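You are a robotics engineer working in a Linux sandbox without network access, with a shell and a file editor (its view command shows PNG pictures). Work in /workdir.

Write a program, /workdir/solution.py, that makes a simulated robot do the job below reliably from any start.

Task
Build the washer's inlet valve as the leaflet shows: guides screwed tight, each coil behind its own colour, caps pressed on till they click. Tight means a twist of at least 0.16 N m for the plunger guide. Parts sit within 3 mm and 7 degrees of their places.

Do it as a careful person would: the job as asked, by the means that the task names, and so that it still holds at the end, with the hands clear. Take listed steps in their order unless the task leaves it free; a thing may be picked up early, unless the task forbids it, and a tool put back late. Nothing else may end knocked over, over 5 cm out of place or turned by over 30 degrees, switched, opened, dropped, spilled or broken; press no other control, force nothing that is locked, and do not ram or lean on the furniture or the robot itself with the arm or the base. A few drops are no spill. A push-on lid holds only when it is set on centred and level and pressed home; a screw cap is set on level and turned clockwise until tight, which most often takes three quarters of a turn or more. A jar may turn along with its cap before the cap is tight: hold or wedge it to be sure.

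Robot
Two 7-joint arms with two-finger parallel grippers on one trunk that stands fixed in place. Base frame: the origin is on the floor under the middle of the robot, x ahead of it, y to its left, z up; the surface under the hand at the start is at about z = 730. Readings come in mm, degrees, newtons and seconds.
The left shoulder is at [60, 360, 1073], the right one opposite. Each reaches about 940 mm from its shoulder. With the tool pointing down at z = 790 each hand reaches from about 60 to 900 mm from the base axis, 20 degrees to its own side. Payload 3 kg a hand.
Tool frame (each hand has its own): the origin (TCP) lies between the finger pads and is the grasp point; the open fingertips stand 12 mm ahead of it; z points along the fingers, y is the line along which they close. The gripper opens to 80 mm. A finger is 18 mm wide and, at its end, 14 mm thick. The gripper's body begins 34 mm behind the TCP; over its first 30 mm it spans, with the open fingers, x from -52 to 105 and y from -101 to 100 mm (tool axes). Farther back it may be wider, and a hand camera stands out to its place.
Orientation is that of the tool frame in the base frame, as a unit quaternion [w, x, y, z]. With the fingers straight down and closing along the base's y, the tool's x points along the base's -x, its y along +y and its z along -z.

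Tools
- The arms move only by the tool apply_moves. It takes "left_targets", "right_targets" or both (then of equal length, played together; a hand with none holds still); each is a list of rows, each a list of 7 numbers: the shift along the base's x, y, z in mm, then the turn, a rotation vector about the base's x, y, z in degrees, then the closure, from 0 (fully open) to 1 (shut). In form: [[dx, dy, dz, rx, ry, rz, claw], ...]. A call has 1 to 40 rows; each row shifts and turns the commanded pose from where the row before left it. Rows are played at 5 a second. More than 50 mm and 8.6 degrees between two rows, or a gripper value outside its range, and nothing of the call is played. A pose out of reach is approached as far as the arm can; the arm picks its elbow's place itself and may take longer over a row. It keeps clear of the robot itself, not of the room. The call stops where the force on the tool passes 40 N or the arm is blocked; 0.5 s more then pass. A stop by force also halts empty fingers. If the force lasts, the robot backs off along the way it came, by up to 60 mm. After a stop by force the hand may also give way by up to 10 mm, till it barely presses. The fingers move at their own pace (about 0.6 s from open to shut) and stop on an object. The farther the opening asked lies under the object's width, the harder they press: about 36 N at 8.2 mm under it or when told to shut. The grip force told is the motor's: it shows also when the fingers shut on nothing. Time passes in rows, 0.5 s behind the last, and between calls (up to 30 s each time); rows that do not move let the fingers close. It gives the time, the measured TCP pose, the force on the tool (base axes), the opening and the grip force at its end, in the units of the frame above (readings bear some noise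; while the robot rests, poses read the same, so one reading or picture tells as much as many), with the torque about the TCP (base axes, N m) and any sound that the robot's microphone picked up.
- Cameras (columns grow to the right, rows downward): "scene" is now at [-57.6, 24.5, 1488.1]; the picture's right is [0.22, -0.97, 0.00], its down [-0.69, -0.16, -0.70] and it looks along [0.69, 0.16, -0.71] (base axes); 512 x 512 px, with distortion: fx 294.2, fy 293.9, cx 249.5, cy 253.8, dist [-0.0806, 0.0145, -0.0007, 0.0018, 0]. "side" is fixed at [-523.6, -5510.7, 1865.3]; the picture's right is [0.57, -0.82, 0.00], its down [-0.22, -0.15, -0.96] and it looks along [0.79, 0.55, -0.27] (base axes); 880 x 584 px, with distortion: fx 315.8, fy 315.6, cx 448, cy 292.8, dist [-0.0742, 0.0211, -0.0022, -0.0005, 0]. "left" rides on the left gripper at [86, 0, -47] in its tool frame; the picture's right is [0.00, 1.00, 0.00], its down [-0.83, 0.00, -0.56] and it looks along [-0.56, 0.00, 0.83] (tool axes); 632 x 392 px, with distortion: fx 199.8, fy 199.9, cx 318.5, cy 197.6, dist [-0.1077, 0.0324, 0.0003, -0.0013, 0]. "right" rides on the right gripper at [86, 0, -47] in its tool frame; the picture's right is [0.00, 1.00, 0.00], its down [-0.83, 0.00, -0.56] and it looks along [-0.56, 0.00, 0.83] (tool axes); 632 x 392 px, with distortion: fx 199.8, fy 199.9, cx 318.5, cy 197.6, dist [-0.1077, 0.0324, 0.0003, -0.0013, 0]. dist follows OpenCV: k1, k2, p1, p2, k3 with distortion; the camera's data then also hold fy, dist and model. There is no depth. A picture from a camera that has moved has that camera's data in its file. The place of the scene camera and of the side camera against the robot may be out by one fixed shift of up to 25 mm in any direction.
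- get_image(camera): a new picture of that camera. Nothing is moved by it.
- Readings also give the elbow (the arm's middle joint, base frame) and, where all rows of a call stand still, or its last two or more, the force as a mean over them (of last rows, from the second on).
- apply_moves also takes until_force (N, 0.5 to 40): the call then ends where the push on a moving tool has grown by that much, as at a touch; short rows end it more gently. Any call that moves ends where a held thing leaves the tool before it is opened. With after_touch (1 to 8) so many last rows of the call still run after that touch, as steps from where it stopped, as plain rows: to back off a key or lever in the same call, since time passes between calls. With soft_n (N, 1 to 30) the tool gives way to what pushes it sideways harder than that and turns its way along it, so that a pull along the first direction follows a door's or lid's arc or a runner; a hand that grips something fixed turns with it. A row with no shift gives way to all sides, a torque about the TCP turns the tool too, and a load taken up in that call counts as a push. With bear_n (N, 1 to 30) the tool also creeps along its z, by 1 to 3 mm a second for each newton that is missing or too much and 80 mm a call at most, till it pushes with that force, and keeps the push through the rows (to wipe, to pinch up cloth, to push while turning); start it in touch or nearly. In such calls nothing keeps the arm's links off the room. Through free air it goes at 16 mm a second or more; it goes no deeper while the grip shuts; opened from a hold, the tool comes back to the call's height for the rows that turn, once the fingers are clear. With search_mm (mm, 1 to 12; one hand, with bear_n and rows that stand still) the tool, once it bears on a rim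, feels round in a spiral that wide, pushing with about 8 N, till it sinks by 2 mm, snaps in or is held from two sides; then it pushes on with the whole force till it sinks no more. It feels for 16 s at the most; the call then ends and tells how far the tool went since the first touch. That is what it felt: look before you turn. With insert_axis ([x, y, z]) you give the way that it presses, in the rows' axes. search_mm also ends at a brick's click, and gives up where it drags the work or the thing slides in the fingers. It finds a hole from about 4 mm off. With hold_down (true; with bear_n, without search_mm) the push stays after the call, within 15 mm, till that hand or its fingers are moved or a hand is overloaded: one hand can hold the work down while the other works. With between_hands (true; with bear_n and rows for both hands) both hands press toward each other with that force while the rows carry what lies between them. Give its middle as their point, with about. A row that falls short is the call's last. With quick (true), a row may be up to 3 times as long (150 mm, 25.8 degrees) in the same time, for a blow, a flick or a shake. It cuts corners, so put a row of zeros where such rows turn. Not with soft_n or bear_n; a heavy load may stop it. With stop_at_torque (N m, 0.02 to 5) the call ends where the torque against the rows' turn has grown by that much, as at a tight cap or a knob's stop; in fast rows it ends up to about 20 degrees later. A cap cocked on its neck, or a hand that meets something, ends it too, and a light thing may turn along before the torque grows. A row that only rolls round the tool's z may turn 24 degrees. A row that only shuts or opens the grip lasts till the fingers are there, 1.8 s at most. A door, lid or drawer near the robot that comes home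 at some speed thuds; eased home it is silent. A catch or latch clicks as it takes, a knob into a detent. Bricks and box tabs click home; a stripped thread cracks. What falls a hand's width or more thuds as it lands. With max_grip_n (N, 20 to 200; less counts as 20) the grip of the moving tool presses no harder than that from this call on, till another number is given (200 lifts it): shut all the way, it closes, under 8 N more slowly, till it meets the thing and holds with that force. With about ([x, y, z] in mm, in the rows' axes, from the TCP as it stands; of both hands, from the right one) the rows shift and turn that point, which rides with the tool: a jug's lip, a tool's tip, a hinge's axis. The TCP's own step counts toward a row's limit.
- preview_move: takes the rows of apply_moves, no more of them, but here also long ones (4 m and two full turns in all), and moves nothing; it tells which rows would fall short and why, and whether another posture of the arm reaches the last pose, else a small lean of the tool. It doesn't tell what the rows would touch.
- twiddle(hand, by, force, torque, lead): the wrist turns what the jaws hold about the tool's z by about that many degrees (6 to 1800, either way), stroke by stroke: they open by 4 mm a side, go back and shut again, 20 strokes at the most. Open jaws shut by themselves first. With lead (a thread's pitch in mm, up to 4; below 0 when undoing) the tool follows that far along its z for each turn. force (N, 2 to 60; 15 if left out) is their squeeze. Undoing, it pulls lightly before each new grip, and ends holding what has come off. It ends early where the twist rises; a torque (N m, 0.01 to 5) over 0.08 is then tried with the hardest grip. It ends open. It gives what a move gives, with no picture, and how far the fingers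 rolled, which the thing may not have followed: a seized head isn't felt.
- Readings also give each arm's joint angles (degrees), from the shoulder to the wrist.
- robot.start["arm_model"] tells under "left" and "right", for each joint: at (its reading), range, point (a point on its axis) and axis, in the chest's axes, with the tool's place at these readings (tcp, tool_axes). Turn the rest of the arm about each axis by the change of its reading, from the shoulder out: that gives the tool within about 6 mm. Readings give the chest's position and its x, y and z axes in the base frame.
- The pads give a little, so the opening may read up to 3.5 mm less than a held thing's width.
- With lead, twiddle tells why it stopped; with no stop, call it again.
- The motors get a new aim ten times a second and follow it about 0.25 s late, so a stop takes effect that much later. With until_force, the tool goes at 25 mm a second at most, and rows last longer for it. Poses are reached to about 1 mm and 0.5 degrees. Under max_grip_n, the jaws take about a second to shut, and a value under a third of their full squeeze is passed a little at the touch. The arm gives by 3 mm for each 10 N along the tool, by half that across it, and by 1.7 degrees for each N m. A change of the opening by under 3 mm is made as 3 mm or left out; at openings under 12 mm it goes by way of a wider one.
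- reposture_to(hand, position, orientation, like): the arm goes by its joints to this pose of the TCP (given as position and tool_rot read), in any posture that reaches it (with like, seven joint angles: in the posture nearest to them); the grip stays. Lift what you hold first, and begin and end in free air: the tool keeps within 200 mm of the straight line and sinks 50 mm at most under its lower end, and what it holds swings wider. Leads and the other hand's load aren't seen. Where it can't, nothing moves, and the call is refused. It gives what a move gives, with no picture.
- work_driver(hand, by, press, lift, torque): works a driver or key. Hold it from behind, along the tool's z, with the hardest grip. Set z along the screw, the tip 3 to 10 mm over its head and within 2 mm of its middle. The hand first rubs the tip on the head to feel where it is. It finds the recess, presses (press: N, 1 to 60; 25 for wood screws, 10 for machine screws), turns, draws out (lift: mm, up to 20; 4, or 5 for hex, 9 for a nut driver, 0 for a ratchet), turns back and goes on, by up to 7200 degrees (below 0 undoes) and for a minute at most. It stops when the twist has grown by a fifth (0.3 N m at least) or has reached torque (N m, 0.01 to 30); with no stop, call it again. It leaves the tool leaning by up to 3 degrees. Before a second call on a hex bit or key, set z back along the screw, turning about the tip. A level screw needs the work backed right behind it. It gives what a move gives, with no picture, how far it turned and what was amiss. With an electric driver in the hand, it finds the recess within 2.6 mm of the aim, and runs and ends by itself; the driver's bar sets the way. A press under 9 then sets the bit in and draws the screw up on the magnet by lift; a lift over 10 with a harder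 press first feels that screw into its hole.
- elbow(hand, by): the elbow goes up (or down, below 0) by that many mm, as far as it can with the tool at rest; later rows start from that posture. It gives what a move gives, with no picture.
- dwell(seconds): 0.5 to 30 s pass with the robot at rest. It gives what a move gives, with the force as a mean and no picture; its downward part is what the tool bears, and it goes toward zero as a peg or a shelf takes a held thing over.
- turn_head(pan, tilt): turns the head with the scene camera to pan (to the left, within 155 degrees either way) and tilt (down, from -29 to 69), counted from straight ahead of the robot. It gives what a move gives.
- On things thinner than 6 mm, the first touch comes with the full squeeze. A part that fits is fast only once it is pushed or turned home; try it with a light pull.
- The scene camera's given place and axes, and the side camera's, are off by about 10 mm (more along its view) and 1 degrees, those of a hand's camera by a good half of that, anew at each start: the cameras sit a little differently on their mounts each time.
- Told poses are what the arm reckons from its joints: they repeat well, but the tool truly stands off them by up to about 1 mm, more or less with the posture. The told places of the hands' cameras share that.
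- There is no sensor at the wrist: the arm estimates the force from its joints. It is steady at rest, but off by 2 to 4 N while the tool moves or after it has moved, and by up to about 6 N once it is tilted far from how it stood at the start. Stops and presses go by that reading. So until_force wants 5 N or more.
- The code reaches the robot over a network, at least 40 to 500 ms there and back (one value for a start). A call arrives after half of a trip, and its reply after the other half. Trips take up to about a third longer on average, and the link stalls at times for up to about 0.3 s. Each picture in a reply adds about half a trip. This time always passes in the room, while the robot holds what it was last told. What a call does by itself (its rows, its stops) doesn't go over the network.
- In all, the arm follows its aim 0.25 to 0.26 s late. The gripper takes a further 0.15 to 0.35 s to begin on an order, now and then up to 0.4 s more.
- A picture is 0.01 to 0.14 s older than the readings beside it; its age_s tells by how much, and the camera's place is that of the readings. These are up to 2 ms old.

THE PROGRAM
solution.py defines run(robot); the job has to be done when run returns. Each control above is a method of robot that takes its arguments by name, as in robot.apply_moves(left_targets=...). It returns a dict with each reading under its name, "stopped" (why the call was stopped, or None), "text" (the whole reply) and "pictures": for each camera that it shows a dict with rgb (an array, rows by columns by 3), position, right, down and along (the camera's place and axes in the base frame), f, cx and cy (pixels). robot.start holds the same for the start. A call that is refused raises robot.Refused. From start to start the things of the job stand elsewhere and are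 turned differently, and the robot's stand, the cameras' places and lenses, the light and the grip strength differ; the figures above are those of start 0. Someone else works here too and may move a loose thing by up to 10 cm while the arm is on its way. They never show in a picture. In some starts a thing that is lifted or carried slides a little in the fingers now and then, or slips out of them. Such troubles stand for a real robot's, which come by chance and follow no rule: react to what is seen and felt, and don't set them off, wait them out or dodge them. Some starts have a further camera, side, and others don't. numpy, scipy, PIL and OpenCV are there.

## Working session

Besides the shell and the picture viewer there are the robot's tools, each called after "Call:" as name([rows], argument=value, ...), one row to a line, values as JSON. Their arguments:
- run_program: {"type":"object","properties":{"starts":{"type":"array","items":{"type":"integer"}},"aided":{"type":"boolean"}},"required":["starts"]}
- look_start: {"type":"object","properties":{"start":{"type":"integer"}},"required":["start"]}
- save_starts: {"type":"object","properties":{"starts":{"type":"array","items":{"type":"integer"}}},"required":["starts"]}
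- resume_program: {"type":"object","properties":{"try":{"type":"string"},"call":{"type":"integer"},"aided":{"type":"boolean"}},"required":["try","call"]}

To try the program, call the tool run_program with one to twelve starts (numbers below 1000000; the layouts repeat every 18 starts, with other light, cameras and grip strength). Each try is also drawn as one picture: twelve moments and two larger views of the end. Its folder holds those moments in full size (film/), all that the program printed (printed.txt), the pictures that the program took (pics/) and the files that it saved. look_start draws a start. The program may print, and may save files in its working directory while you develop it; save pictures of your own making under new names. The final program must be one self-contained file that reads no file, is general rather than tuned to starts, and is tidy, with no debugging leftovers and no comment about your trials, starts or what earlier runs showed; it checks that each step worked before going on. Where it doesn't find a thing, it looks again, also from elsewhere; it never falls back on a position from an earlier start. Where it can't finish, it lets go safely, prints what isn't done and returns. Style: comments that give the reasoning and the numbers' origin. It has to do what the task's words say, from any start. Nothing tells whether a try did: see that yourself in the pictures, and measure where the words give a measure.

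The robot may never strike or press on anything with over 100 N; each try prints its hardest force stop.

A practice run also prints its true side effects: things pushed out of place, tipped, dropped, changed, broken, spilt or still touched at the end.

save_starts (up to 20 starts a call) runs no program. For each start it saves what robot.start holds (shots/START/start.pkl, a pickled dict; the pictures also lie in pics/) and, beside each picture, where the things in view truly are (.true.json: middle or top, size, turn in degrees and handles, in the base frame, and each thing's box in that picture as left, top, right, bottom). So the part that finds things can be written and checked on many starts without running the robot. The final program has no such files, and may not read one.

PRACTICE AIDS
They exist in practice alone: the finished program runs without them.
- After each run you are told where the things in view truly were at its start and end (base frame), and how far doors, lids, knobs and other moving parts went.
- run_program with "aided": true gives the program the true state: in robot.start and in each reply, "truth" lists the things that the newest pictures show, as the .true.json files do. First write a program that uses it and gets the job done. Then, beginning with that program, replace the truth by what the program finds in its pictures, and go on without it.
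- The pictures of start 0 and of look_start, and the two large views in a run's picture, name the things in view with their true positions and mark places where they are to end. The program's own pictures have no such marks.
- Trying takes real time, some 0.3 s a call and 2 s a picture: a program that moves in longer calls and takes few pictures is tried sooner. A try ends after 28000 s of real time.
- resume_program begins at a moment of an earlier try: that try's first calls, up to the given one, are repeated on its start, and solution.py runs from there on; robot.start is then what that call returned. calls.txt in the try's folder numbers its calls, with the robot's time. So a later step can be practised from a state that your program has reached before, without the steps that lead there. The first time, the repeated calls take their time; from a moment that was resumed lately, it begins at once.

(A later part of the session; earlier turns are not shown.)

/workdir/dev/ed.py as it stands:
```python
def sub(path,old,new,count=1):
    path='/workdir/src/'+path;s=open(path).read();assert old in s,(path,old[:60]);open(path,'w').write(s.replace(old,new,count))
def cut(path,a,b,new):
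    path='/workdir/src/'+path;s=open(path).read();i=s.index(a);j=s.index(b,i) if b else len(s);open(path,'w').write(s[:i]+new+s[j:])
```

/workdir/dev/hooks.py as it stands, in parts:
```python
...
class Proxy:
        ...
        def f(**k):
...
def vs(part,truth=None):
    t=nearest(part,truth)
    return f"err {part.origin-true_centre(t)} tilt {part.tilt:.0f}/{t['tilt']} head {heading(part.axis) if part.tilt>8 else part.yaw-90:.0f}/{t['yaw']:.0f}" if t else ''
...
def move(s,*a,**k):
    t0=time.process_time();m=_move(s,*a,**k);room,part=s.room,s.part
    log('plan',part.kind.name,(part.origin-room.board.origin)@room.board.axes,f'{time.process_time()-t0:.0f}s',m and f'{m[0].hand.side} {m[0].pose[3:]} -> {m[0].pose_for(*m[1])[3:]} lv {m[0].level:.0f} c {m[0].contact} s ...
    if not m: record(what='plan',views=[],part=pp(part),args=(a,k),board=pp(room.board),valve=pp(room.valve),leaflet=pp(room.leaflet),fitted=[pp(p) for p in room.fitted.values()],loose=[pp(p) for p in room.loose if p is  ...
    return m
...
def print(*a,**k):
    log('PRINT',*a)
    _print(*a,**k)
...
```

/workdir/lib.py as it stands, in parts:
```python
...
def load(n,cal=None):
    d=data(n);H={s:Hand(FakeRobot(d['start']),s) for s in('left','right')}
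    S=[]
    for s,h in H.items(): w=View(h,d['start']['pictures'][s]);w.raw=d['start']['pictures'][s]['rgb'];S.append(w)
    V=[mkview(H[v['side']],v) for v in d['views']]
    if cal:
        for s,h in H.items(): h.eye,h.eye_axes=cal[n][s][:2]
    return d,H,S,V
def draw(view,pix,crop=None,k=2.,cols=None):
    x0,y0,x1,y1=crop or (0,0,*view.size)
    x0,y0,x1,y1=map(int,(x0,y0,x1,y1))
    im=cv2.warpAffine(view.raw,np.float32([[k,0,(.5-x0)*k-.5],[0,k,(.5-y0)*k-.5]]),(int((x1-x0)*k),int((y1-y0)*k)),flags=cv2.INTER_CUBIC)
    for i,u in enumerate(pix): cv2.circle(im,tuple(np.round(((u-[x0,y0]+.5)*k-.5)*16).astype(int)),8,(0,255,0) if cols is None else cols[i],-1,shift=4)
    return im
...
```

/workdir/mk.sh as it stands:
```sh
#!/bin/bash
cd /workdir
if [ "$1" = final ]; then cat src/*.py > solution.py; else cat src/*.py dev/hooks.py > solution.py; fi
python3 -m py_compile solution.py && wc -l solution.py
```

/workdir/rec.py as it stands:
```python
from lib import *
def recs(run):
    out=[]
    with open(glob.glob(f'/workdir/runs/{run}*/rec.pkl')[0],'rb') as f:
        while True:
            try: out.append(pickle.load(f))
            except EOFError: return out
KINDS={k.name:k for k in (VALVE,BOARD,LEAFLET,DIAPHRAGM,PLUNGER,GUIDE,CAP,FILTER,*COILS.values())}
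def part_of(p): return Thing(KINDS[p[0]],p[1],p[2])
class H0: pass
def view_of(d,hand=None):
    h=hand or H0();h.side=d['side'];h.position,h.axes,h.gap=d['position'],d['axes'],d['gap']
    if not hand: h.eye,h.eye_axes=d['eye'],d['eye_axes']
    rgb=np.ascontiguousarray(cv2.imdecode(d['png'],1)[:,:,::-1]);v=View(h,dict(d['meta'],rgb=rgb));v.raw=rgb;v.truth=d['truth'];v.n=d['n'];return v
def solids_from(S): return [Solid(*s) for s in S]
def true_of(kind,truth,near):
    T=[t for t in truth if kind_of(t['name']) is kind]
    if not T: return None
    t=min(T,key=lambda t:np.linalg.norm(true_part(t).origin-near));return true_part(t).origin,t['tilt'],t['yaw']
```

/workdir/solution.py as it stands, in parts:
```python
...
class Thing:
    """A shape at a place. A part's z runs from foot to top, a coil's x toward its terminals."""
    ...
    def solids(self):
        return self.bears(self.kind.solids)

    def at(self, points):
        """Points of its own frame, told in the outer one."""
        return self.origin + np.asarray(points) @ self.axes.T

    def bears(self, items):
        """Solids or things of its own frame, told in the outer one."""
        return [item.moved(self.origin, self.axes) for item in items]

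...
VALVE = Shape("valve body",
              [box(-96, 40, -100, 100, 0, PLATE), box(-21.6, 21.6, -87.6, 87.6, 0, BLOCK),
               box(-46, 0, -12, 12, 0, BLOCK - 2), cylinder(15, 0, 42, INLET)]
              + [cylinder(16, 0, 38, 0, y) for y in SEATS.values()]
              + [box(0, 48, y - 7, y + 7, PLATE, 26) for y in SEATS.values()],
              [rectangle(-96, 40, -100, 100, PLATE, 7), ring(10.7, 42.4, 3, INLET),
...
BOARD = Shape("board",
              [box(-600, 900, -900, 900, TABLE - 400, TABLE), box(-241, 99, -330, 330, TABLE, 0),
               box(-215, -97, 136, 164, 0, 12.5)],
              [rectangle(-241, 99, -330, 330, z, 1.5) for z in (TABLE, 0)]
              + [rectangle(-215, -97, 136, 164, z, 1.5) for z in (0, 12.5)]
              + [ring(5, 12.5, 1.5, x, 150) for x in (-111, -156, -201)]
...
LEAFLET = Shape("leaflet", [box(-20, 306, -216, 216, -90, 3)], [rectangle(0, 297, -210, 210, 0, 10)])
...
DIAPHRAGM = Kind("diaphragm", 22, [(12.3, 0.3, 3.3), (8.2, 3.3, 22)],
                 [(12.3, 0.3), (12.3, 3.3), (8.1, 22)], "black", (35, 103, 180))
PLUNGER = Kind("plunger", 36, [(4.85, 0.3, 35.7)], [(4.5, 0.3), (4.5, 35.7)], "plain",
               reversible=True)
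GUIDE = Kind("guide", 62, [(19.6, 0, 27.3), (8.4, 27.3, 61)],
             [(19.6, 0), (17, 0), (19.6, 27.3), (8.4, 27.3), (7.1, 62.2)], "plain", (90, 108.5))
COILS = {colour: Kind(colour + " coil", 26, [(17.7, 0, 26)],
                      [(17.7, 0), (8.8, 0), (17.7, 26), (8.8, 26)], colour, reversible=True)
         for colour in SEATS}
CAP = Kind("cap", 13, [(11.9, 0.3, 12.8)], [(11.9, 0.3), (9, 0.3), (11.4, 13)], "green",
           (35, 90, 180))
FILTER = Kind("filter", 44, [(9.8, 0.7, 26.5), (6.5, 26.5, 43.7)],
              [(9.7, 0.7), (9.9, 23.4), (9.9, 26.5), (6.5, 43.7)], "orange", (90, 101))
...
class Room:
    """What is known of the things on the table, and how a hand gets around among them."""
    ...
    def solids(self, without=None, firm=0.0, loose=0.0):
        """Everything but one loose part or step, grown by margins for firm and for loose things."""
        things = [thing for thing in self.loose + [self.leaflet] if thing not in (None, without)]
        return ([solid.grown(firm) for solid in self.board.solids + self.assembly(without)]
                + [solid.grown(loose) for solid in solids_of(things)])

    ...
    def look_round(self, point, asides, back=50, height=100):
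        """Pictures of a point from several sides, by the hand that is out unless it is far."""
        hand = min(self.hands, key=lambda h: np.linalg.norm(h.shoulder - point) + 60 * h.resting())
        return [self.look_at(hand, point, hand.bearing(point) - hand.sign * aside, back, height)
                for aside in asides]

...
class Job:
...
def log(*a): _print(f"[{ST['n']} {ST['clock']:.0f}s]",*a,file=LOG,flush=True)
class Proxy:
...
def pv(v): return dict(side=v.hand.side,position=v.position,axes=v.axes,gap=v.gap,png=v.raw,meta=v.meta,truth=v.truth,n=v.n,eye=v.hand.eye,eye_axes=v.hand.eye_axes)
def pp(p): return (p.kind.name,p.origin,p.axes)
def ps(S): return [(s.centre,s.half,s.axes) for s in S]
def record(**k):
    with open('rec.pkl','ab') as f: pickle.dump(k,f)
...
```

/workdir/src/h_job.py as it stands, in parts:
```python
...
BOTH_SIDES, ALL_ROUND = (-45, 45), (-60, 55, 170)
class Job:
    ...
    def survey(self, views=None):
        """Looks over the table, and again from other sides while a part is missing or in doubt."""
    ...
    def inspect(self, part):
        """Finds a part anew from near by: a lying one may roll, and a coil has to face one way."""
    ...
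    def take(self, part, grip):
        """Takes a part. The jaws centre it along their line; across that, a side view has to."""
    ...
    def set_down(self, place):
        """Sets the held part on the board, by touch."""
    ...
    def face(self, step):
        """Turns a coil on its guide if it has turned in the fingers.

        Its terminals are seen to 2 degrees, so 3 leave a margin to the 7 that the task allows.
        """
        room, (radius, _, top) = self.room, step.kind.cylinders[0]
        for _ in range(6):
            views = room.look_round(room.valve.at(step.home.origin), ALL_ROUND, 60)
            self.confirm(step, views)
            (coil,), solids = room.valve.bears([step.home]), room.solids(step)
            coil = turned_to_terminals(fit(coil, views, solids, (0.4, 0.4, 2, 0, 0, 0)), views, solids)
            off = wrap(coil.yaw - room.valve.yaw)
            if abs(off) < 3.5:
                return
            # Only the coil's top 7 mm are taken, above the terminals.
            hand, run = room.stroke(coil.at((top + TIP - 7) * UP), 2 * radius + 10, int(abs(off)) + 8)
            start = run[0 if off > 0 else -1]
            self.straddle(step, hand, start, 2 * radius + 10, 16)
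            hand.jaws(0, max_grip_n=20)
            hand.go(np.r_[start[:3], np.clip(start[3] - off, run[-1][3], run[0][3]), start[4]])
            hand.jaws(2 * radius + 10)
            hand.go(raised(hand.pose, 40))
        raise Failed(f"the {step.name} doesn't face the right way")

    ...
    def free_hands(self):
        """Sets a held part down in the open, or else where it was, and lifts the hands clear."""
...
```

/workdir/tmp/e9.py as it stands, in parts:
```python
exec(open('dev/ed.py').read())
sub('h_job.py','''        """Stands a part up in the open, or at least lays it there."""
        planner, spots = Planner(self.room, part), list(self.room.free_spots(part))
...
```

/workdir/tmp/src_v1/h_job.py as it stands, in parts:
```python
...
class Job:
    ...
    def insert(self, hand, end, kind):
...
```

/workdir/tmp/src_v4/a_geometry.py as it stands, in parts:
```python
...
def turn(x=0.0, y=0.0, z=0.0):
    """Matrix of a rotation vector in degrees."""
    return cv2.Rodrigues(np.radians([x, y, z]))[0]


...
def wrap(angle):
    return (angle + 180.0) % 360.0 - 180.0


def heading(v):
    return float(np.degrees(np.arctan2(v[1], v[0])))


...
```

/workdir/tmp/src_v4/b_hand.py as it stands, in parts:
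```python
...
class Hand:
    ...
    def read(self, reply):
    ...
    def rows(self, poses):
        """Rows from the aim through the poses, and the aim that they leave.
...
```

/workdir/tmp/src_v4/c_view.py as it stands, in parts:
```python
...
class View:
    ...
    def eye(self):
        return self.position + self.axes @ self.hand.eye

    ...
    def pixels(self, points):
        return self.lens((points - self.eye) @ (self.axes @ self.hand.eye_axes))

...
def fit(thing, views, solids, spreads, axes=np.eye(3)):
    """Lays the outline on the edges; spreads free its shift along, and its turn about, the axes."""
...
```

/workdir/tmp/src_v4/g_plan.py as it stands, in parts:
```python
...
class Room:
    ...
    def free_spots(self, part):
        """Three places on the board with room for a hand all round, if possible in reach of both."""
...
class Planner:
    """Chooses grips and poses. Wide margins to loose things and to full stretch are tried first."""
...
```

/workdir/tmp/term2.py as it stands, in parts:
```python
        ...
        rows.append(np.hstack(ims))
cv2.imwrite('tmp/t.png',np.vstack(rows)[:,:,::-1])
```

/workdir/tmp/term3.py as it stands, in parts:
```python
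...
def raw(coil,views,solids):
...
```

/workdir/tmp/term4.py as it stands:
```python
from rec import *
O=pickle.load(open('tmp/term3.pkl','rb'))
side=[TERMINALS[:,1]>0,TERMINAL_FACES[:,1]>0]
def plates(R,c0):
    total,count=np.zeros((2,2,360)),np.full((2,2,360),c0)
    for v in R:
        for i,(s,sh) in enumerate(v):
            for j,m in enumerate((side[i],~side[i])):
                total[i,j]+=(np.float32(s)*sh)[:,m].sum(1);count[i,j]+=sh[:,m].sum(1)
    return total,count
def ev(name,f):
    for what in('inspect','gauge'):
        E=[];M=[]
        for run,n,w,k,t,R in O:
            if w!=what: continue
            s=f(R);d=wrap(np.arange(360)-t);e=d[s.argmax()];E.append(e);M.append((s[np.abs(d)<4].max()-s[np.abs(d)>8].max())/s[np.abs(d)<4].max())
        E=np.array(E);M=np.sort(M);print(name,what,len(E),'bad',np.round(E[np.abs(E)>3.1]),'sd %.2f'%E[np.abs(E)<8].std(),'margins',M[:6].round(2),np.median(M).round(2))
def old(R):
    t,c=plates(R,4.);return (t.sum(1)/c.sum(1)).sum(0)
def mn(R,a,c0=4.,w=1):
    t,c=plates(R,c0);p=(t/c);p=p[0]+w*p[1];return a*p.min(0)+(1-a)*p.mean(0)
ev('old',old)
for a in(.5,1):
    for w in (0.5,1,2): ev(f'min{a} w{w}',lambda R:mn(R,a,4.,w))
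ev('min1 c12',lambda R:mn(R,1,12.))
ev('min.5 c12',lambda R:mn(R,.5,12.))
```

```bash
cd /workdir && export PYTHONPATH=$PYTHONPATH:tmp:. && python3 - <<'E'
src=open('tmp/term4.py').read().split("ev('old',old)")[0];exec(src)
d0=wrap(np.arange(360))
for run,n,w,k,t,R in O:
    if w=='gauge' and (abs(wrap(t))>8 or abs(wrap(old(R).argmax()-t))>3):
        s=old(R);d=wrap(np.arange(360)-t);print(run,n,k,len(R),'true',round(wrap(t)),'peak %.2f'%s[np.abs(d)<4].max(),'near0 %.2f'%s[np.abs(d0)<4].max(),'best',wrap(s.argmax()),'%.2f'%s.max())
O=[o for o in O if o[2]=='gauge']
def ev(name,f):
    E=[];M=[]
    for run,n,w,k,t,R in O:
        s=f(R);d=wrap(np.arange(360)-t);e=d[s.argmax()];E.append(e);M.append((s[np.abs(d)<4].max()-s[np.abs(d)>8].max()))
    E=np.array(E);M=np.sort(M);print(name,len(E),'bad',np.round(E[np.abs(E)>3.1]),'sd %.2f'%E[np.abs(E)<8].std(),'margins',M[:8].round(2),np.median(M).round(2))
for p in(0,.1,.15,.2,.3):
    ev(f'old+{p}',lambda R:old(R)+p*np.exp(-(d0/14)**2))
    ev(f'min.3+{p}',lambda R:mn(R,.3)+p*np.exp(-(d0/14)**2))
E
for d in runs/02[34]* runs/03[12]*; do grep -h "coil.*head" $d/log.txt | grep "take\|check_hold" | sed -E 's/.*(take|check_hold).*head (-?[0-9]+)\/(-?[0-9]+)/\1 \2 \3/' | awk '$1=="check_hold"{d=$3-$2; while(d>180)d-=360; while(d<-180)d+=360; printf "%d ",d}'; done
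```

```text
033_start102 391 blue coil 3 true -27 peak 1.04 near0 0.26 best -26.0 1.04
033_start102 433 yellow coil 3 true 98 peak 1.08 near0 -0.03 best 99.0 1.08
033_start102 447 yellow coil 3 true 0 peak 0.55 near0 0.55 best -20.0 0.62
033_start102 461 yellow coil 3 true 21 peak 0.52 near0 0.18 best 22.0 0.52
033_start102 475 yellow coil 3 true -1 peak 0.59 near0 0.59 best -21.0 0.62
033_start102 489 yellow coil 3 true 21 peak 0.45 near0 0.10 best 24.0 0.45
033_start102 503 yellow coil 3 true -2 peak 0.60 near0 0.60 best -23.0 0.61
033_start103 407 blue coil 3 true -26 peak 1.18 near0 0.45 best -26.0 1.18
033_start103 449 yellow coil 3 true 100 peak 1.12 near0 0.03 best 100.0 1.12
033_start106 353 red coil 3 true -1 peak 0.54 near0 0.54 best 20.0 0.58
033_start106 367 red coil 3 true -21 peak 0.32 near0 0.11 best -20.0 0.32
033_start106 410 blue coil 3 true -25 peak 1.10 near0 0.50 best -24.0 1.10
033_start106 456 yellow coil 3 true 101 peak 1.16 near0 0.03 best 101.0 1.16
033_start107 359 blue coil 3 true -25 peak 1.21 near0 0.51 best -25.0 1.21
033_start107 401 yellow coil 3 true 100 peak 1.10 near0 0.00 best 99.0 1.10
old+0 101 bad [-20. -20. -21.  21.] sd 0.92 margins [-0.08 -0.03 -0.02 -0.01  0.    0.09  0.11  0.12] 0.28
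min.3+0 101 bad [-20. -20. -67. -21.  21.  60.] sd 0.88 margins [-0.18 -0.13 -0.07 -0.02 -0.01 -0.01  0.13  0.14] 0.34
old+0.1 101 bad [] sd 0.96 margins [0.01 0.02 0.06 0.07 0.09 0.1  0.15 0.15] 0.37
min.3+0.1 101 bad [-20. -20. -67.] sd 0.89 margins [-0.1  -0.04 -0.01  0.01  0.01  0.09  0.14  0.17] 0.44
old+0.15 101 bad [] sd 0.97 margins [0.02 0.05 0.1  0.1  0.11 0.13 0.16 0.17] 0.41
min.3+0.15 101 bad [-20. -67.] sd 0.93 margins [-0.06 -0.01  0.    0.01  0.06  0.13  0.15  0.19] 0.48
old+0.2 101 bad [] sd 0.96 margins [0.03 0.1  0.1  0.14 0.15 0.16 0.18 0.18] 0.45
min.3+0.2 101 bad [-20. -67.] sd 0.91 margins [-0.02 -0.01  0.02  0.05  0.1   0.11  0.18  0.21] 0.53
old+0.3 101 bad [22.] sd 0.94 margins [-0.04  0.06  0.07  0.18  0.22  0.23  0.24  0.27] 0.52
min.3+0.3 101 bad [-23.  22.] sd 0.96 margins [-0.05 -0.04  0.01  0.07  0.14  0.18  0.24  0.27] 0.59
0 0 -1 1 0 -3 0 0 0 0 0 0 1 0 -1 0 -1 0 0 -1 0 -1 -1 0 0 1 1 0 -1 0 -1 2 1 1 -1 0 -1 -1 2 -1 -2 5 -2 -1 0 -1 
```

```bash
cd /workdir && python3 - <<'E'
import pickle,glob
s=pickle.load(open(sorted(glob.glob('shots/*/start.pkl'))[0],'rb'))
for k in('left','right'): print(s['arm_model'][k]['range'])
E
grep -n "resume\|RESUME" -r dev/*.py tmp/*.py | head -5; ls dev; tail -3 runs/033_start102/calls.txt | cut -c1-200; sed -n 432,436p runs/033_start102/calls.txt | cut -c1-160
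```

```text
[[-164.0, 164.0], [-99.0, 99.0], [-164.0, 164.0], [6.0, 174.0], [-164.0, 164.0], [-33.0, 179.0], [-209.0, 119.0]]
[[-164.0, 164.0], [-99.0, 99.0], [-164.0, 164.0], [6.0, 174.0], [-164.0, 164.0], [-33.0, 179.0], [-209.0, 119.0]]
ed.py
exp1.py
exp2.py
exp3.py
f.sh
hooks.py
sum.py
609 1338.0 s apply_moves
610 1339.2 s apply_moves
611 1346.0 s apply_moves
432 991.1 s apply_moves
433 991.2 s get_image
434 992.6 s preview_move
435 996.3 s apply_moves
436 997.9 s apply_moves
```

```bash
cd /workdir && cat > dev/resume.py <<'E'
"""python3 dev/resume.py RUN CALL experiment.py : builds solution.py that restores the job's state at that call and runs experiment(job)"""
import sys,base64,pickle,glob,subprocess
sys.path.insert(0,'/workdir')
from rec import *
run,call,exp=sys.argv[1],int(sys.argv[2]),sys.argv[3]
R=[r for r in recs(run) if r['n']<=call];S=[r for r in R if r['what']=='search'][-1]
cal={v['side']:(v['eye'],v['eye_axes']) for r in R for v in r['views']}
valve=[r['seen'] for r in R if r['what']=='locate_valve'][-1]
fitted=[r['part'] for r in R if r['what']=='gauge']
s=pickle.load(open(sorted(glob.glob('/workdir/shots/*/start.pkl'))[0],'rb'))
L=lambda x:[L(y) for y in x] if isinstance(x,(list,tuple)) else x.tolist() if hasattr(x,'tolist') else x
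state=dict(cal={k:L(v) for k,v in cal.items()},valve=L(valve),board=L(S['board']),leaflet=L(S['leaflet']),loose=L(S['loose']),arm_model=s['arm_model'])
subprocess.run('./mk.sh',shell=True,cwd='/workdir')
open('/workdir/solution.py','a').write(f'''
from numpy import array
STATE={state!r}
KINDS={{k.name:k for k in (VALVE,BOARD,LEAFLET,DIAPHRAGM,PLUNGER,GUIDE,CAP,FILTER,*COILS.values())}}
def thing(p): return Thing(KINDS[p[0]],p[1],np.array(p[2]))
def restored(robot,fitted=0):
    robot=Proxy(robot);robot.start=dict(robot.start);robot.start.setdefault('arm_model',STATE['arm_model'])
    job=Job(robot)
    for h in job.hands: h.eye,h.eye_axes=map(np.array,STATE['cal'][h.side]);h.opening=float(h.gap)
    R=job.room=Room(thing(STATE['valve']),job.hands);R.board=thing(STATE['board']);R.leaflet=thing(STATE['leaflet'])
    R.loose=[thing(p) for p in STATE['loose']]
    for step in job.steps[:fitted]: R.fitted[step]=step.home;step.done=True
    wanted=[s.kind for s in job.steps[fitted:]];R.loose=[p for p in R.loose if p.kind in wanted]
    return job
'''+open(exp).read()+'''
def run(robot):
    try: experiment(robot)
    except Exception: log(traceback.format_exc());raise
    log('end')
''')
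E
cat > dev/x_term.py <<'E'
def experiment(robot):
    job=restored(robot,12);R=job.room
    for step in job.steps[9:12]:
        for back,height in ((60,100),(100,85)):
            views=R.look_round(R.valve.at(step.home.origin),range(-90,181,30),back,height)
            record(what='term',part=pp(R.valve.bears([step.home])[0]),views=[pv(v) for v in views],solids=ps(R.solids(step)),n=ST['n'])
E
python3 dev/resume.py 033_start102 503 dev/x_term.py
```

```text
1856 solution.py
```

Call:
resume_program(try="033_start102", call=502, aided=true)

```text
start 102: the program ran to its end; ended at 1337 s after 122 calls; force stops 0; side effects: none; picture: runs/034_start102/film.png
truly, at the start (base frame, mm): diaphragm middle [559.0, 20.0, 751.0], turned -49.0 degrees; plunger middle [769.0, 296.0, 758.0], turned 49.0 degrees; red coil middle [732.0, -285.0, 753.0], turned -90.0 degrees; diaphragm middle [542.0, -68.0, 751.0], turned -136.0 degrees; plunger middle [593.0, -77.0, 758.0], turned 4.0 degrees; blue coil middle [562.0, -190.0, 753.0], turned -90.0 degrees; diaphragm middle [577.0, 277.0, 751.0], turned 79.0 degrees; plunger middle [793.0, 137.0, 758.0], turned 36.0 degrees; yellow coil middle [724.0, -213.0, 753.0], turned -128.0 degrees; inlet filter middle [784.0, -237.0, 762.0], turned -86.0 degrees; plunger guide middle [740.0, 150.0, 771.0], turned -90.0 degrees; coil cap middle [645.0, -180.0, 746.0], turned -90.0 degrees; plunger guide middle [755.0, 230.0, 771.0], turned -90.0 degrees; coil cap middle [645.0, -242.0, 746.0], turned -90.0 degrees; plunger guide middle [640.0, 265.0, 771.0], turned -90.0 degrees; coil cap middle [639.0, -284.0, 746.0], turned -176.0 degrees
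truly, at the end (base frame, mm): diaphragm middle [740.0, 45.0, 781.0], turned -48.0 degrees; plunger middle [741.0, -82.0, 799.0], turned -161.0 degrees; red coil middle [743.0, 44.0, 810.0], turned -88.0 degrees; diaphragm middle [740.0, -19.0, 781.0], turned -121.0 degrees; plunger middle [740.0, -19.0, 799.0], turned 20.0 degrees; blue coil middle [743.0, -19.0, 810.0], turned -90.0 degrees; diaphragm middle [741.0, -83.0, 781.0], turned 65.0 degrees; yellow coil middle [743.0, -83.0, 810.0], turned -92.0 degrees; inlet filter middle [784.0, -237.0, 762.0], turned -86.0 degrees; plunger guide middle [740.0, 45.0, 801.0], turned -99.0 degrees; coil cap middle [645.0, -180.0, 746.0], turned -90.0 degrees; plunger guide middle [740.0, -19.0, 801.0], turned -91.0 degrees; coil cap middle [645.0, -242.0, 746.0], turned -90.0 degrees; plunger guide middle [740.0, -83.0, 801.0], turned -105.0 degrees; coil cap middle [639.0, -284.0, 746.0], turned -176.0 degrees; valve body middle [714.0, -19.0, 761.0], turned -90.0 degrees
```

```bash
cd /workdir && export PYTHONPATH=$PYTHONPATH:tmp:. && tail -3 runs/034_start102/log.txt | cut -c1-200 && cat > tmp/term5.py <<'E'
from term3 import *
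src=open('tmp/term4.py').read().split("def ev(")[0];exec(src)
A=list(range(-90,181,30));D=[];rows=[]
for r in recs('034_start102'):
    if r['what']!='term': continue
    V=[view_of(v) for v in r['views']];p=part_of(r['part']);S=solids_from(r['solids']);t=true_of(p.kind,[t for v in V for t in v.truth],p.origin)[2]+90
    p=fit(p,V,S,(.4,.4,2,0,0,0));R=raw(p,V,S);D.append((p.kind.name,t,R))
    ims=[]
    for v in V:
        c=v.pixels(p.origin[None])[0];ims.append(draw(v,[],(c[0]-50,c[1]-50,c[0]+50,c[1]+50),1.6)[:156,:156])
    rows.append(np.hstack(ims));print(p.kind.name,[round(heading(v.eye-p.origin)) for v in V],[round(v.eye[2]-p.origin[2]) for v in V])
cv2.imwrite('tmp/t.png',np.vstack(rows)[:,:,::-1]);pickle.dump(D,open('tmp/term5.pkl','wb'))
def old(R):
    t,c=plates(R,4.);return (t.sum(1)/c.sum(1)).sum(0)
for sel in((-60,60,180),(-90,90,180),(-90,120,180),(-90,120,150),(-90,30,150),(120,150,180),(-90,90,150),(90,120,180),(-90,90,120,180),(120,180),(-90,150)):
    out=[]
    for k,t,R in D:
        s=old([R[A.index(a)] for a in sel]);d=wrap(np.arange(360)-t);out.append('%4d %.2f/%.2f'%(d[s.argmax()],s[np.abs(d)<4].max(),s[np.abs(d)>8].max()))
    print(str(sel).ljust(22),*out)
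E
python3 tmp/term5.py
```

```text
[122 1337s] end
red coil [138, 168, -169, -150, -128, -101, -60, -29, 1, 32] [99, 99, 99, 99, 99, 99, 99, 99, 99, 99]
red coil [132, 155, -179, -150, -120, -90, -59, -34, -4, 32] [92, 84, 92, 92, 92, 92, 92, 92, 92, 92]
blue coil [116, 147, 178, -153, -123, -93, -64, -33, -4, 26] [99, 99, 99, 99, 99, 99, 99, 99, 99, 99]
blue coil [116, 147, 177, -153, -124, -94, -63, -34, -4, 26] [92, 92, 91, 92, 92, 91, 92, 92, 92, 91]
yellow coil [112, 142, 173, -157, -128, -98, -68, -38, -8, 22] [99, 99, 99, 99, 99, 99, 99, 100, 99, 99]
yellow coil [112, 142, 172, -158, -128, -98, -68, -38, -8, 22] [93, 92, 92, 92, 92, 92, 92, 92, 92, 92]
(-60, 60, 180)            1 0.81/0.58    2 0.74/0.74    1 0.79/0.44    1 0.90/0.66    0 0.81/0.71    0 1.07/0.74
(-90, 90, 180)            1 0.86/0.46    2 0.88/0.56    1 0.90/0.47    0 1.09/0.67    1 0.78/0.53    1 1.15/0.65
(-90, 120, 180)           1 0.89/0.39    1 0.85/0.48    1 0.94/0.46    0 1.07/0.57    0 0.82/0.43    0 1.12/0.58
(-90, 120, 150)           2 0.66/0.40    1 0.67/0.34    1 0.86/0.54    0 1.03/0.50    1 0.76/0.46    0 0.90/0.56
(-90, 30, 150)            2 0.35/0.26   -1 0.48/0.30    2 0.69/0.50    0 0.88/0.48    1 0.54/0.36    0 0.68/0.50
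(120, 150, 180)           2 0.73/0.37    1 0.72/0.41    1 0.90/0.45    0 1.04/0.53    1 0.77/0.34    1 0.96/0.52
(-90, 90, 150)            2 0.62/0.36    1 0.67/0.49    1 0.83/0.57    0 1.05/0.60    1 0.74/0.44    0 0.93/0.65
(90, 120, 180)            1 0.92/0.38    1 0.91/0.50    1 0.98/0.49    0 1.14/0.64    0 0.90/0.41    1 1.18/0.66
(-90, 90, 120, 180)       1 0.92/0.38    1 0.91/0.47    1 0.97/0.51    0 1.14/0.64    0 0.88/0.42    0 1.18/0.66
(120, 180)                1 0.89/0.39    1 0.85/0.48    1 0.95/0.46    0 1.07/0.55    0 0.84/0.43    1 1.12/0.58
(-90, 150)              -91 0.35/0.53   -1 0.37/0.32    2 0.70/0.50    0 0.88/0.48    1 0.54/0.36    0 0.67/0.50
```

View /workdir/tmp/t.png

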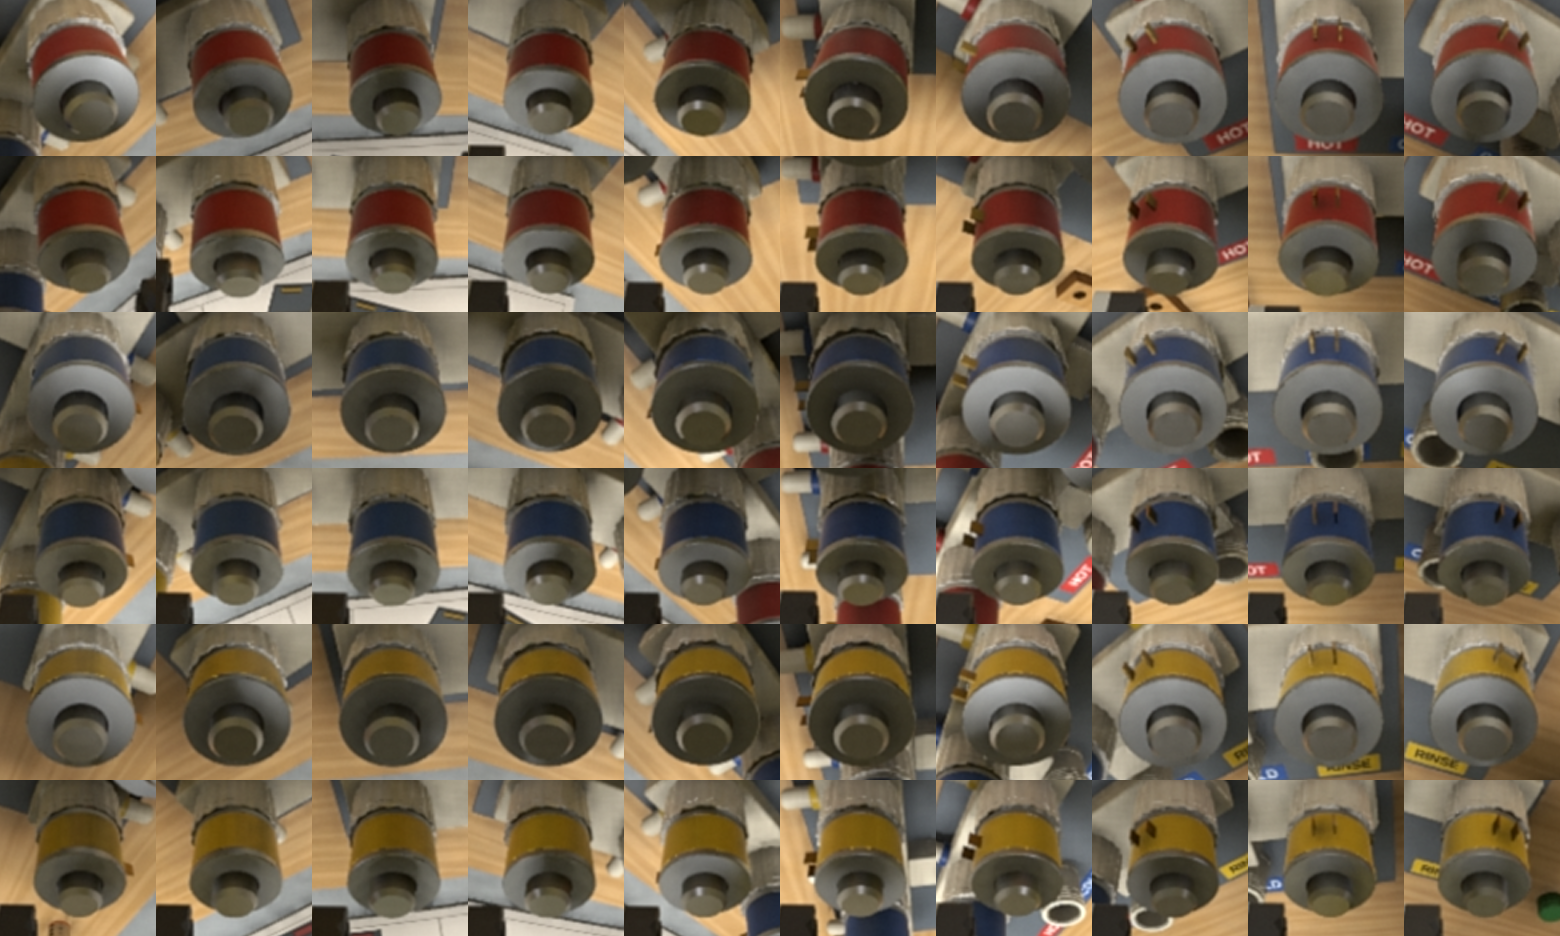

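```bash
cd /workdir && python3 - <<'E'
exec(open('dev/ed.py').read())
sub('h_job.py','''            views = room.look_round(room.valve.at(step.home.origin), ALL_ROUND, 60)
''','''            # The terminals are thin plates, which show best from obliquely behind the valve.
            views = room.look_round(room.valve.at(step.home.origin), (-45, 90, 120, 180), 60)
''')
E
sed -i 's/^TWIST=.*/TWIST={}/' dev/hooks.py
cat > dev/x_flip.py <<'E'
def flip(job,part):
    R=job.room
    for tilts in ((90,-90),(180,-180)):
        part=job.inspect(part);R.tried.append(part)
        m=Planner(R,part).move(list(R.free_spots(part)),tilts)
        if not m: log('FLIP no plan');return
        job.take(part,m[0]);g=job.grip;job.set_down(m[1]);part=R.loose[-1]
        if abs(m[1][1])==180: R.loose[-1]=part=Thing(part.kind,part.origin,turn(x=180))
    R.look_round(part.origin,(0,));log('FLIPPED',vs(part))
def experiment(robot):
    job=restored(robot,12);R=job.room
    for part in [p for p in R.loose if p.kind is CAP][:2]:
        try: flip(job,part)
        except Failed as e: log('FLIP failed',e);job.free_hands()
    for part in [p for p in R.loose if p.kind is CAP]:
        views=R.look_round(part.origin,BOTH_SIDES)
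        record(what='flip',part=pp(part),views=[pv(v) for v in views],solids=ps(R.solids(part)),n=ST['n'])
    R.loose=[];job.survey()
E
python3 dev/resume.py 033_start102 503 dev/x_flip.py
```

```text
1857 solution.py
```

Call:
resume_program(try="033_start102", call=502, aided=true)

```text
start 102: the program ran to its end; ended at 1241 s after 46 calls; force stops 0; side effects: none; picture: runs/035_start102/film.png
truly, at the start (base frame, mm): diaphragm middle [559.0, 20.0, 751.0], turned -49.0 degrees; plunger middle [769.0, 296.0, 758.0], turned 49.0 degrees; red coil middle [732.0, -285.0, 753.0], turned -90.0 degrees; diaphragm middle [542.0, -68.0, 751.0], turned -136.0 degrees; plunger middle [593.0, -77.0, 758.0], turned 4.0 degrees; blue coil middle [562.0, -190.0, 753.0], turned -90.0 degrees; diaphragm middle [577.0, 277.0, 751.0], turned 79.0 degrees; plunger middle [793.0, 137.0, 758.0], turned 36.0 degrees; yellow coil middle [724.0, -213.0, 753.0], turned -128.0 degrees; inlet filter middle [784.0, -237.0, 762.0], turned -86.0 degrees; plunger guide middle [740.0, 150.0, 771.0], turned -90.0 degrees; coil cap middle [645.0, -180.0, 746.0], turned -90.0 degrees; plunger guide middle [755.0, 230.0, 771.0], turned -90.0 degrees; coil cap middle [645.0, -242.0, 746.0], turned -90.0 degrees; plunger guide middle [640.0, 265.0, 771.0], turned -90.0 degrees; coil cap middle [639.0, -284.0, 746.0], turned -176.0 degrees
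truly, at the end (base frame, mm): red coil middle [743.0, 44.0, 810.0], turned -88.0 degrees; blue coil middle [743.0, -19.0, 810.0], turned -90.0 degrees; yellow coil middle [743.0, -83.0, 810.0], turned -92.0 degrees; inlet filter middle [784.0, -237.0, 762.0], turned -86.0 degrees; plunger guide middle [740.0, 45.0, 801.0], turned -99.0 degrees; coil cap middle [645.0, -180.0, 746.0], turned -90.0 degrees; plunger guide middle [740.0, -19.0, 801.0], turned -91.0 degrees; coil cap middle [645.0, -242.0, 746.0], turned -90.0 degrees; plunger guide middle [740.0, -83.0, 801.0], turned -105.0 degrees; coil cap middle [639.0, -284.0, 746.0], turned -176.0 degrees; valve kit board middle [670.0, -20.0, 741.0], turned -90.0 degrees; valve body middle [714.0, -19.0, 761.0], turned -90.0 degrees
```

```bash
cd /workdir && cut -c1-200 runs/035_start102/log.txt | grep -v locate_valve; grep -h "cap" runs/0[12]*/log.txt runs/03*/log.txt 2>/dev/null| grep -o "tilt [0-9]*/[0-9]*" | cut -d/ -f2 | sort -n | uniq -c; grep -h "INJECT drop" runs/*/log.txt | awk '{print $6}' | sort | uniq -c
```

```text
[4 1152s]   inspect cap moved [-0.4  0.2  0. ] err [ 0.1  0.7 -0.2] tilt 0/0 head -90/-90
[4 1152s] plan cap [ -96.  -159.7    6.5] 7s None
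[4 1152s] FLIP no plan
[8 1167s]   inspect cap moved [-0.6  0.3  0. ] err [ 0.2  0.8 -0.2] tilt 0/0 head -90/-176
[8 1167s] plan cap [-101.8 -263.6    6.5] 4s None
[8 1167s] FLIP no plan
[46 1241s] search 4 fitted 12 views 12 10s valve [740.4 -18.6 739.4] 0.23 leaflet [147.2 -42.9  -7. ] 4.0
[46 1241s] end
    392 0
      5 1
      1 7
      1 28
     10 diaphragm
      5 guide
      3 plunger
      1 red
```

```bash
cd /workdir && for f in $(grep -l "held thing left" runs/*/log.txt); do python3 - $f <<'E'
import sys,re
L=open(sys.argv[1]).read().split('\n')
for i,l in enumerate(L):
    if 'held thing left' in l:
        pre=[x for x in L[max(0,i-8):i]]
        inj=any('INJECT' in x for x in pre[-2:])
        kind=next((x.split()[3] for x in reversed(pre) if ' plan ' in x),'?')
        print(sys.argv[1][5:18],'INJ' if inj else 'nat',kind,re.sub(r'F \[.*STOP','',l)[:70])
E
done; grep -h "has slipped" runs/*/log.txt | cut -c1-100
```

```text
020_start37/l nat blue [397 900s]    l apply {} z 864.7 gap 0.0   3 the held thing left the t
022_start40/l nat plunger [144 354s]    l apply {} z 839.2 gap 0.0   4 the held thing left the t
022_start40/l nat plunger [198 503s]    l apply {} z 839.7 gap 0.0   4 the held thing left the t
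022_start40/l nat guide [362 920s]    l apply {} z 902.3 gap 0.0   4 the held thing left the t
022_start46/l nat guide [328 766s]    l apply {} z 904.0 gap 0.0   13 the held thing left the 
023_start71/l nat red [333 867s]    r apply {} z 868.1 gap 0.0   4 the held thing left the t
024_start73/l nat plunger [109 252s]    l apply {} z 838.6 gap 0.0   9 the held thing left the t
024_start80/l nat plunger [93 193s]    l apply {} z 838.0 gap 0.0   3 the held thing left the to
024_start80/l nat guide [334 745s]    l apply {} z 827.0 gap 0.0   5 the held thing left the t
032_start101/ nat guide [193 450s]    l apply {} z 883.9 gap 0.0   3 the held thing left the t
032_start101/ nat blue [471 1226s]    r apply {} z 871.5 gap 0.0   4 the held thing left the 
032_start95/l nat plunger [109 242s]    l apply {} z 837.9 gap 0.0   4 the held thing left the t
033_start102/ nat guide [142 263s]    l apply {} z 890.3 gap 0.0   4 the held thing left the t
```

```bash
cd /workdir && cp -r src tmp/src_v5 && awk 'length>100{print FILENAME":"FNR": "$0}' src/*.py; python3 -m pyflakes solution.py 2>&1 | head -3; grep -n -i "trial\|start \|starts\|earlier\|run \|showed" src/*.py | grep "#\|\"\"\"" | cut -c1-170
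```

```text
src/b_hand.py:157:             if self.miss(pose) < 1 or self.miss(way[-1]) < 6 and not stopped or attempt and self.miss(last) < 1:
src/b_hand.py:162:         """Brings the elbow back up, at rest; it drifts aside when the hand passes near the trunk."""
src/d_bench.py:25:     return np.vstack([solid.points(step) for solids, step in ((fingers(gap), 5), (body, 9), (wrist, 25))
src/d_bench.py:66: LEAFLET = Shape("leaflet", [box(-20, 306, -216, 216, -90, 3)], [rectangle(0, 297, -210, 210, 0, 10)])
src/d_bench.py:70:     """Looks for the valve's three coloured labels on their grey plate, in plan views of 2 mm cells."""
src/d_bench.py:137:     for spins, shifts in ((np.arange(-30, 31, 1.5), grid((104, 330, 2), (-400, 400, 10), TABLE + 3)),
src/e_parts.py:18:         self.outlines = np.float32([o[np.linspace(0, len(o) - 1, 36).astype(int)] for o in outlines])
src/f_search.py:6:                         + [rectangle(-92, -78, y - 21, y + 21, PLATE + 1, 1.5) for y in SEATS.values()])
src/f_search.py:153:     evidence, known = [Evidence(view, room, others) for view in views], room.board.solids + room.assembly()
src/f_search.py:164:             for tilt in ([0], [0, *kind.tilts], range(15, 90 if kind.reversible else 180, 15))[stage]:
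src/f_search.py:173:             best = next((p for p in pool if p.score > needed and (stage == 2 or not room.tries(p))), None)
src/g_plan.py:58:                             load.at(load.kind.points) if load else hand_points(round(hand.opening))])
src/g_plan.py:86:         """Three places on the board with room for a hand all round, if possible in reach of both."""
src/g_plan.py:120:             if len(run) > min(most - 1, 3) and self.reaches(hand, raised(run[0], 40), run[0], run[-1]):
src/g_plan.py:157:         self.held = Thing(held.kind, (held.origin + self.level * held.axis) * [1, 0, 1] - self.level * axis,
src/g_plan.py:186:     for way_up in [part] + [Thing(part.kind, part.origin, part.axes @ turn(x=180))] * part.kind.reversible:
src/g_plan.py:235:                 # Beside a lying part, the tips come as near the ground as they were when they took it.
src/h_job.py:12:         self.spot, self.slack, self.entry = np.array([x, y, set_on]), guided - set_on, mouth - set_on
src/h_job.py:98:         return sum(part.score * 0.7 ** room.tries(part) > 0.33 for part in room.loose) == len(wanted)
src/h_job.py:126:         views = room.look_round(part.origin, ALL_ROUND if part.kind in COILS.values() else BOTH_SIDES)
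src/h_job.py:159:         """Checks a part on the valve in the given pictures; in doubt, in near ones from two sides."""
src/h_job.py:213:         """Allows for a part that has slid down in the fingers, if by more than the 1.5 mm scatter."""
src/h_job.py:260:             part = min(parts, key=lambda p: (room.tries(p), p.tilt >= 8, np.linalg.norm(p.origin - spot)))
src/h_job.py:322:             return [raised(pose, np.clip(PITCH * a / 360, 0, THREAD) - 0.5) for pose, a in zip(run, left)]
src/h_job.py:382:             coil = turned_to_terminals(fit(coil, views, solids, (0.4, 0.4, 2, 0, 0, 0)), views, solids)
src/h_job.py:387:             hand, run = room.stroke(coil.at((top + TIP - 7) * UP), 2 * radius + 10, int(abs(off)) + 8)
src/h_job.py:401:         top, proud = self.room.valve.at(step.home.origin + step.kind.height / 2 * UP), self.proud(step)
src/h_job.py:466:                     self.review([other for other in self.steps if other in (step, *self.room.fitted)])
python3.13: No module named pyflakes
src/h_job.py:56:        # The hands start high over everything; moving along x keeps them apart.
```

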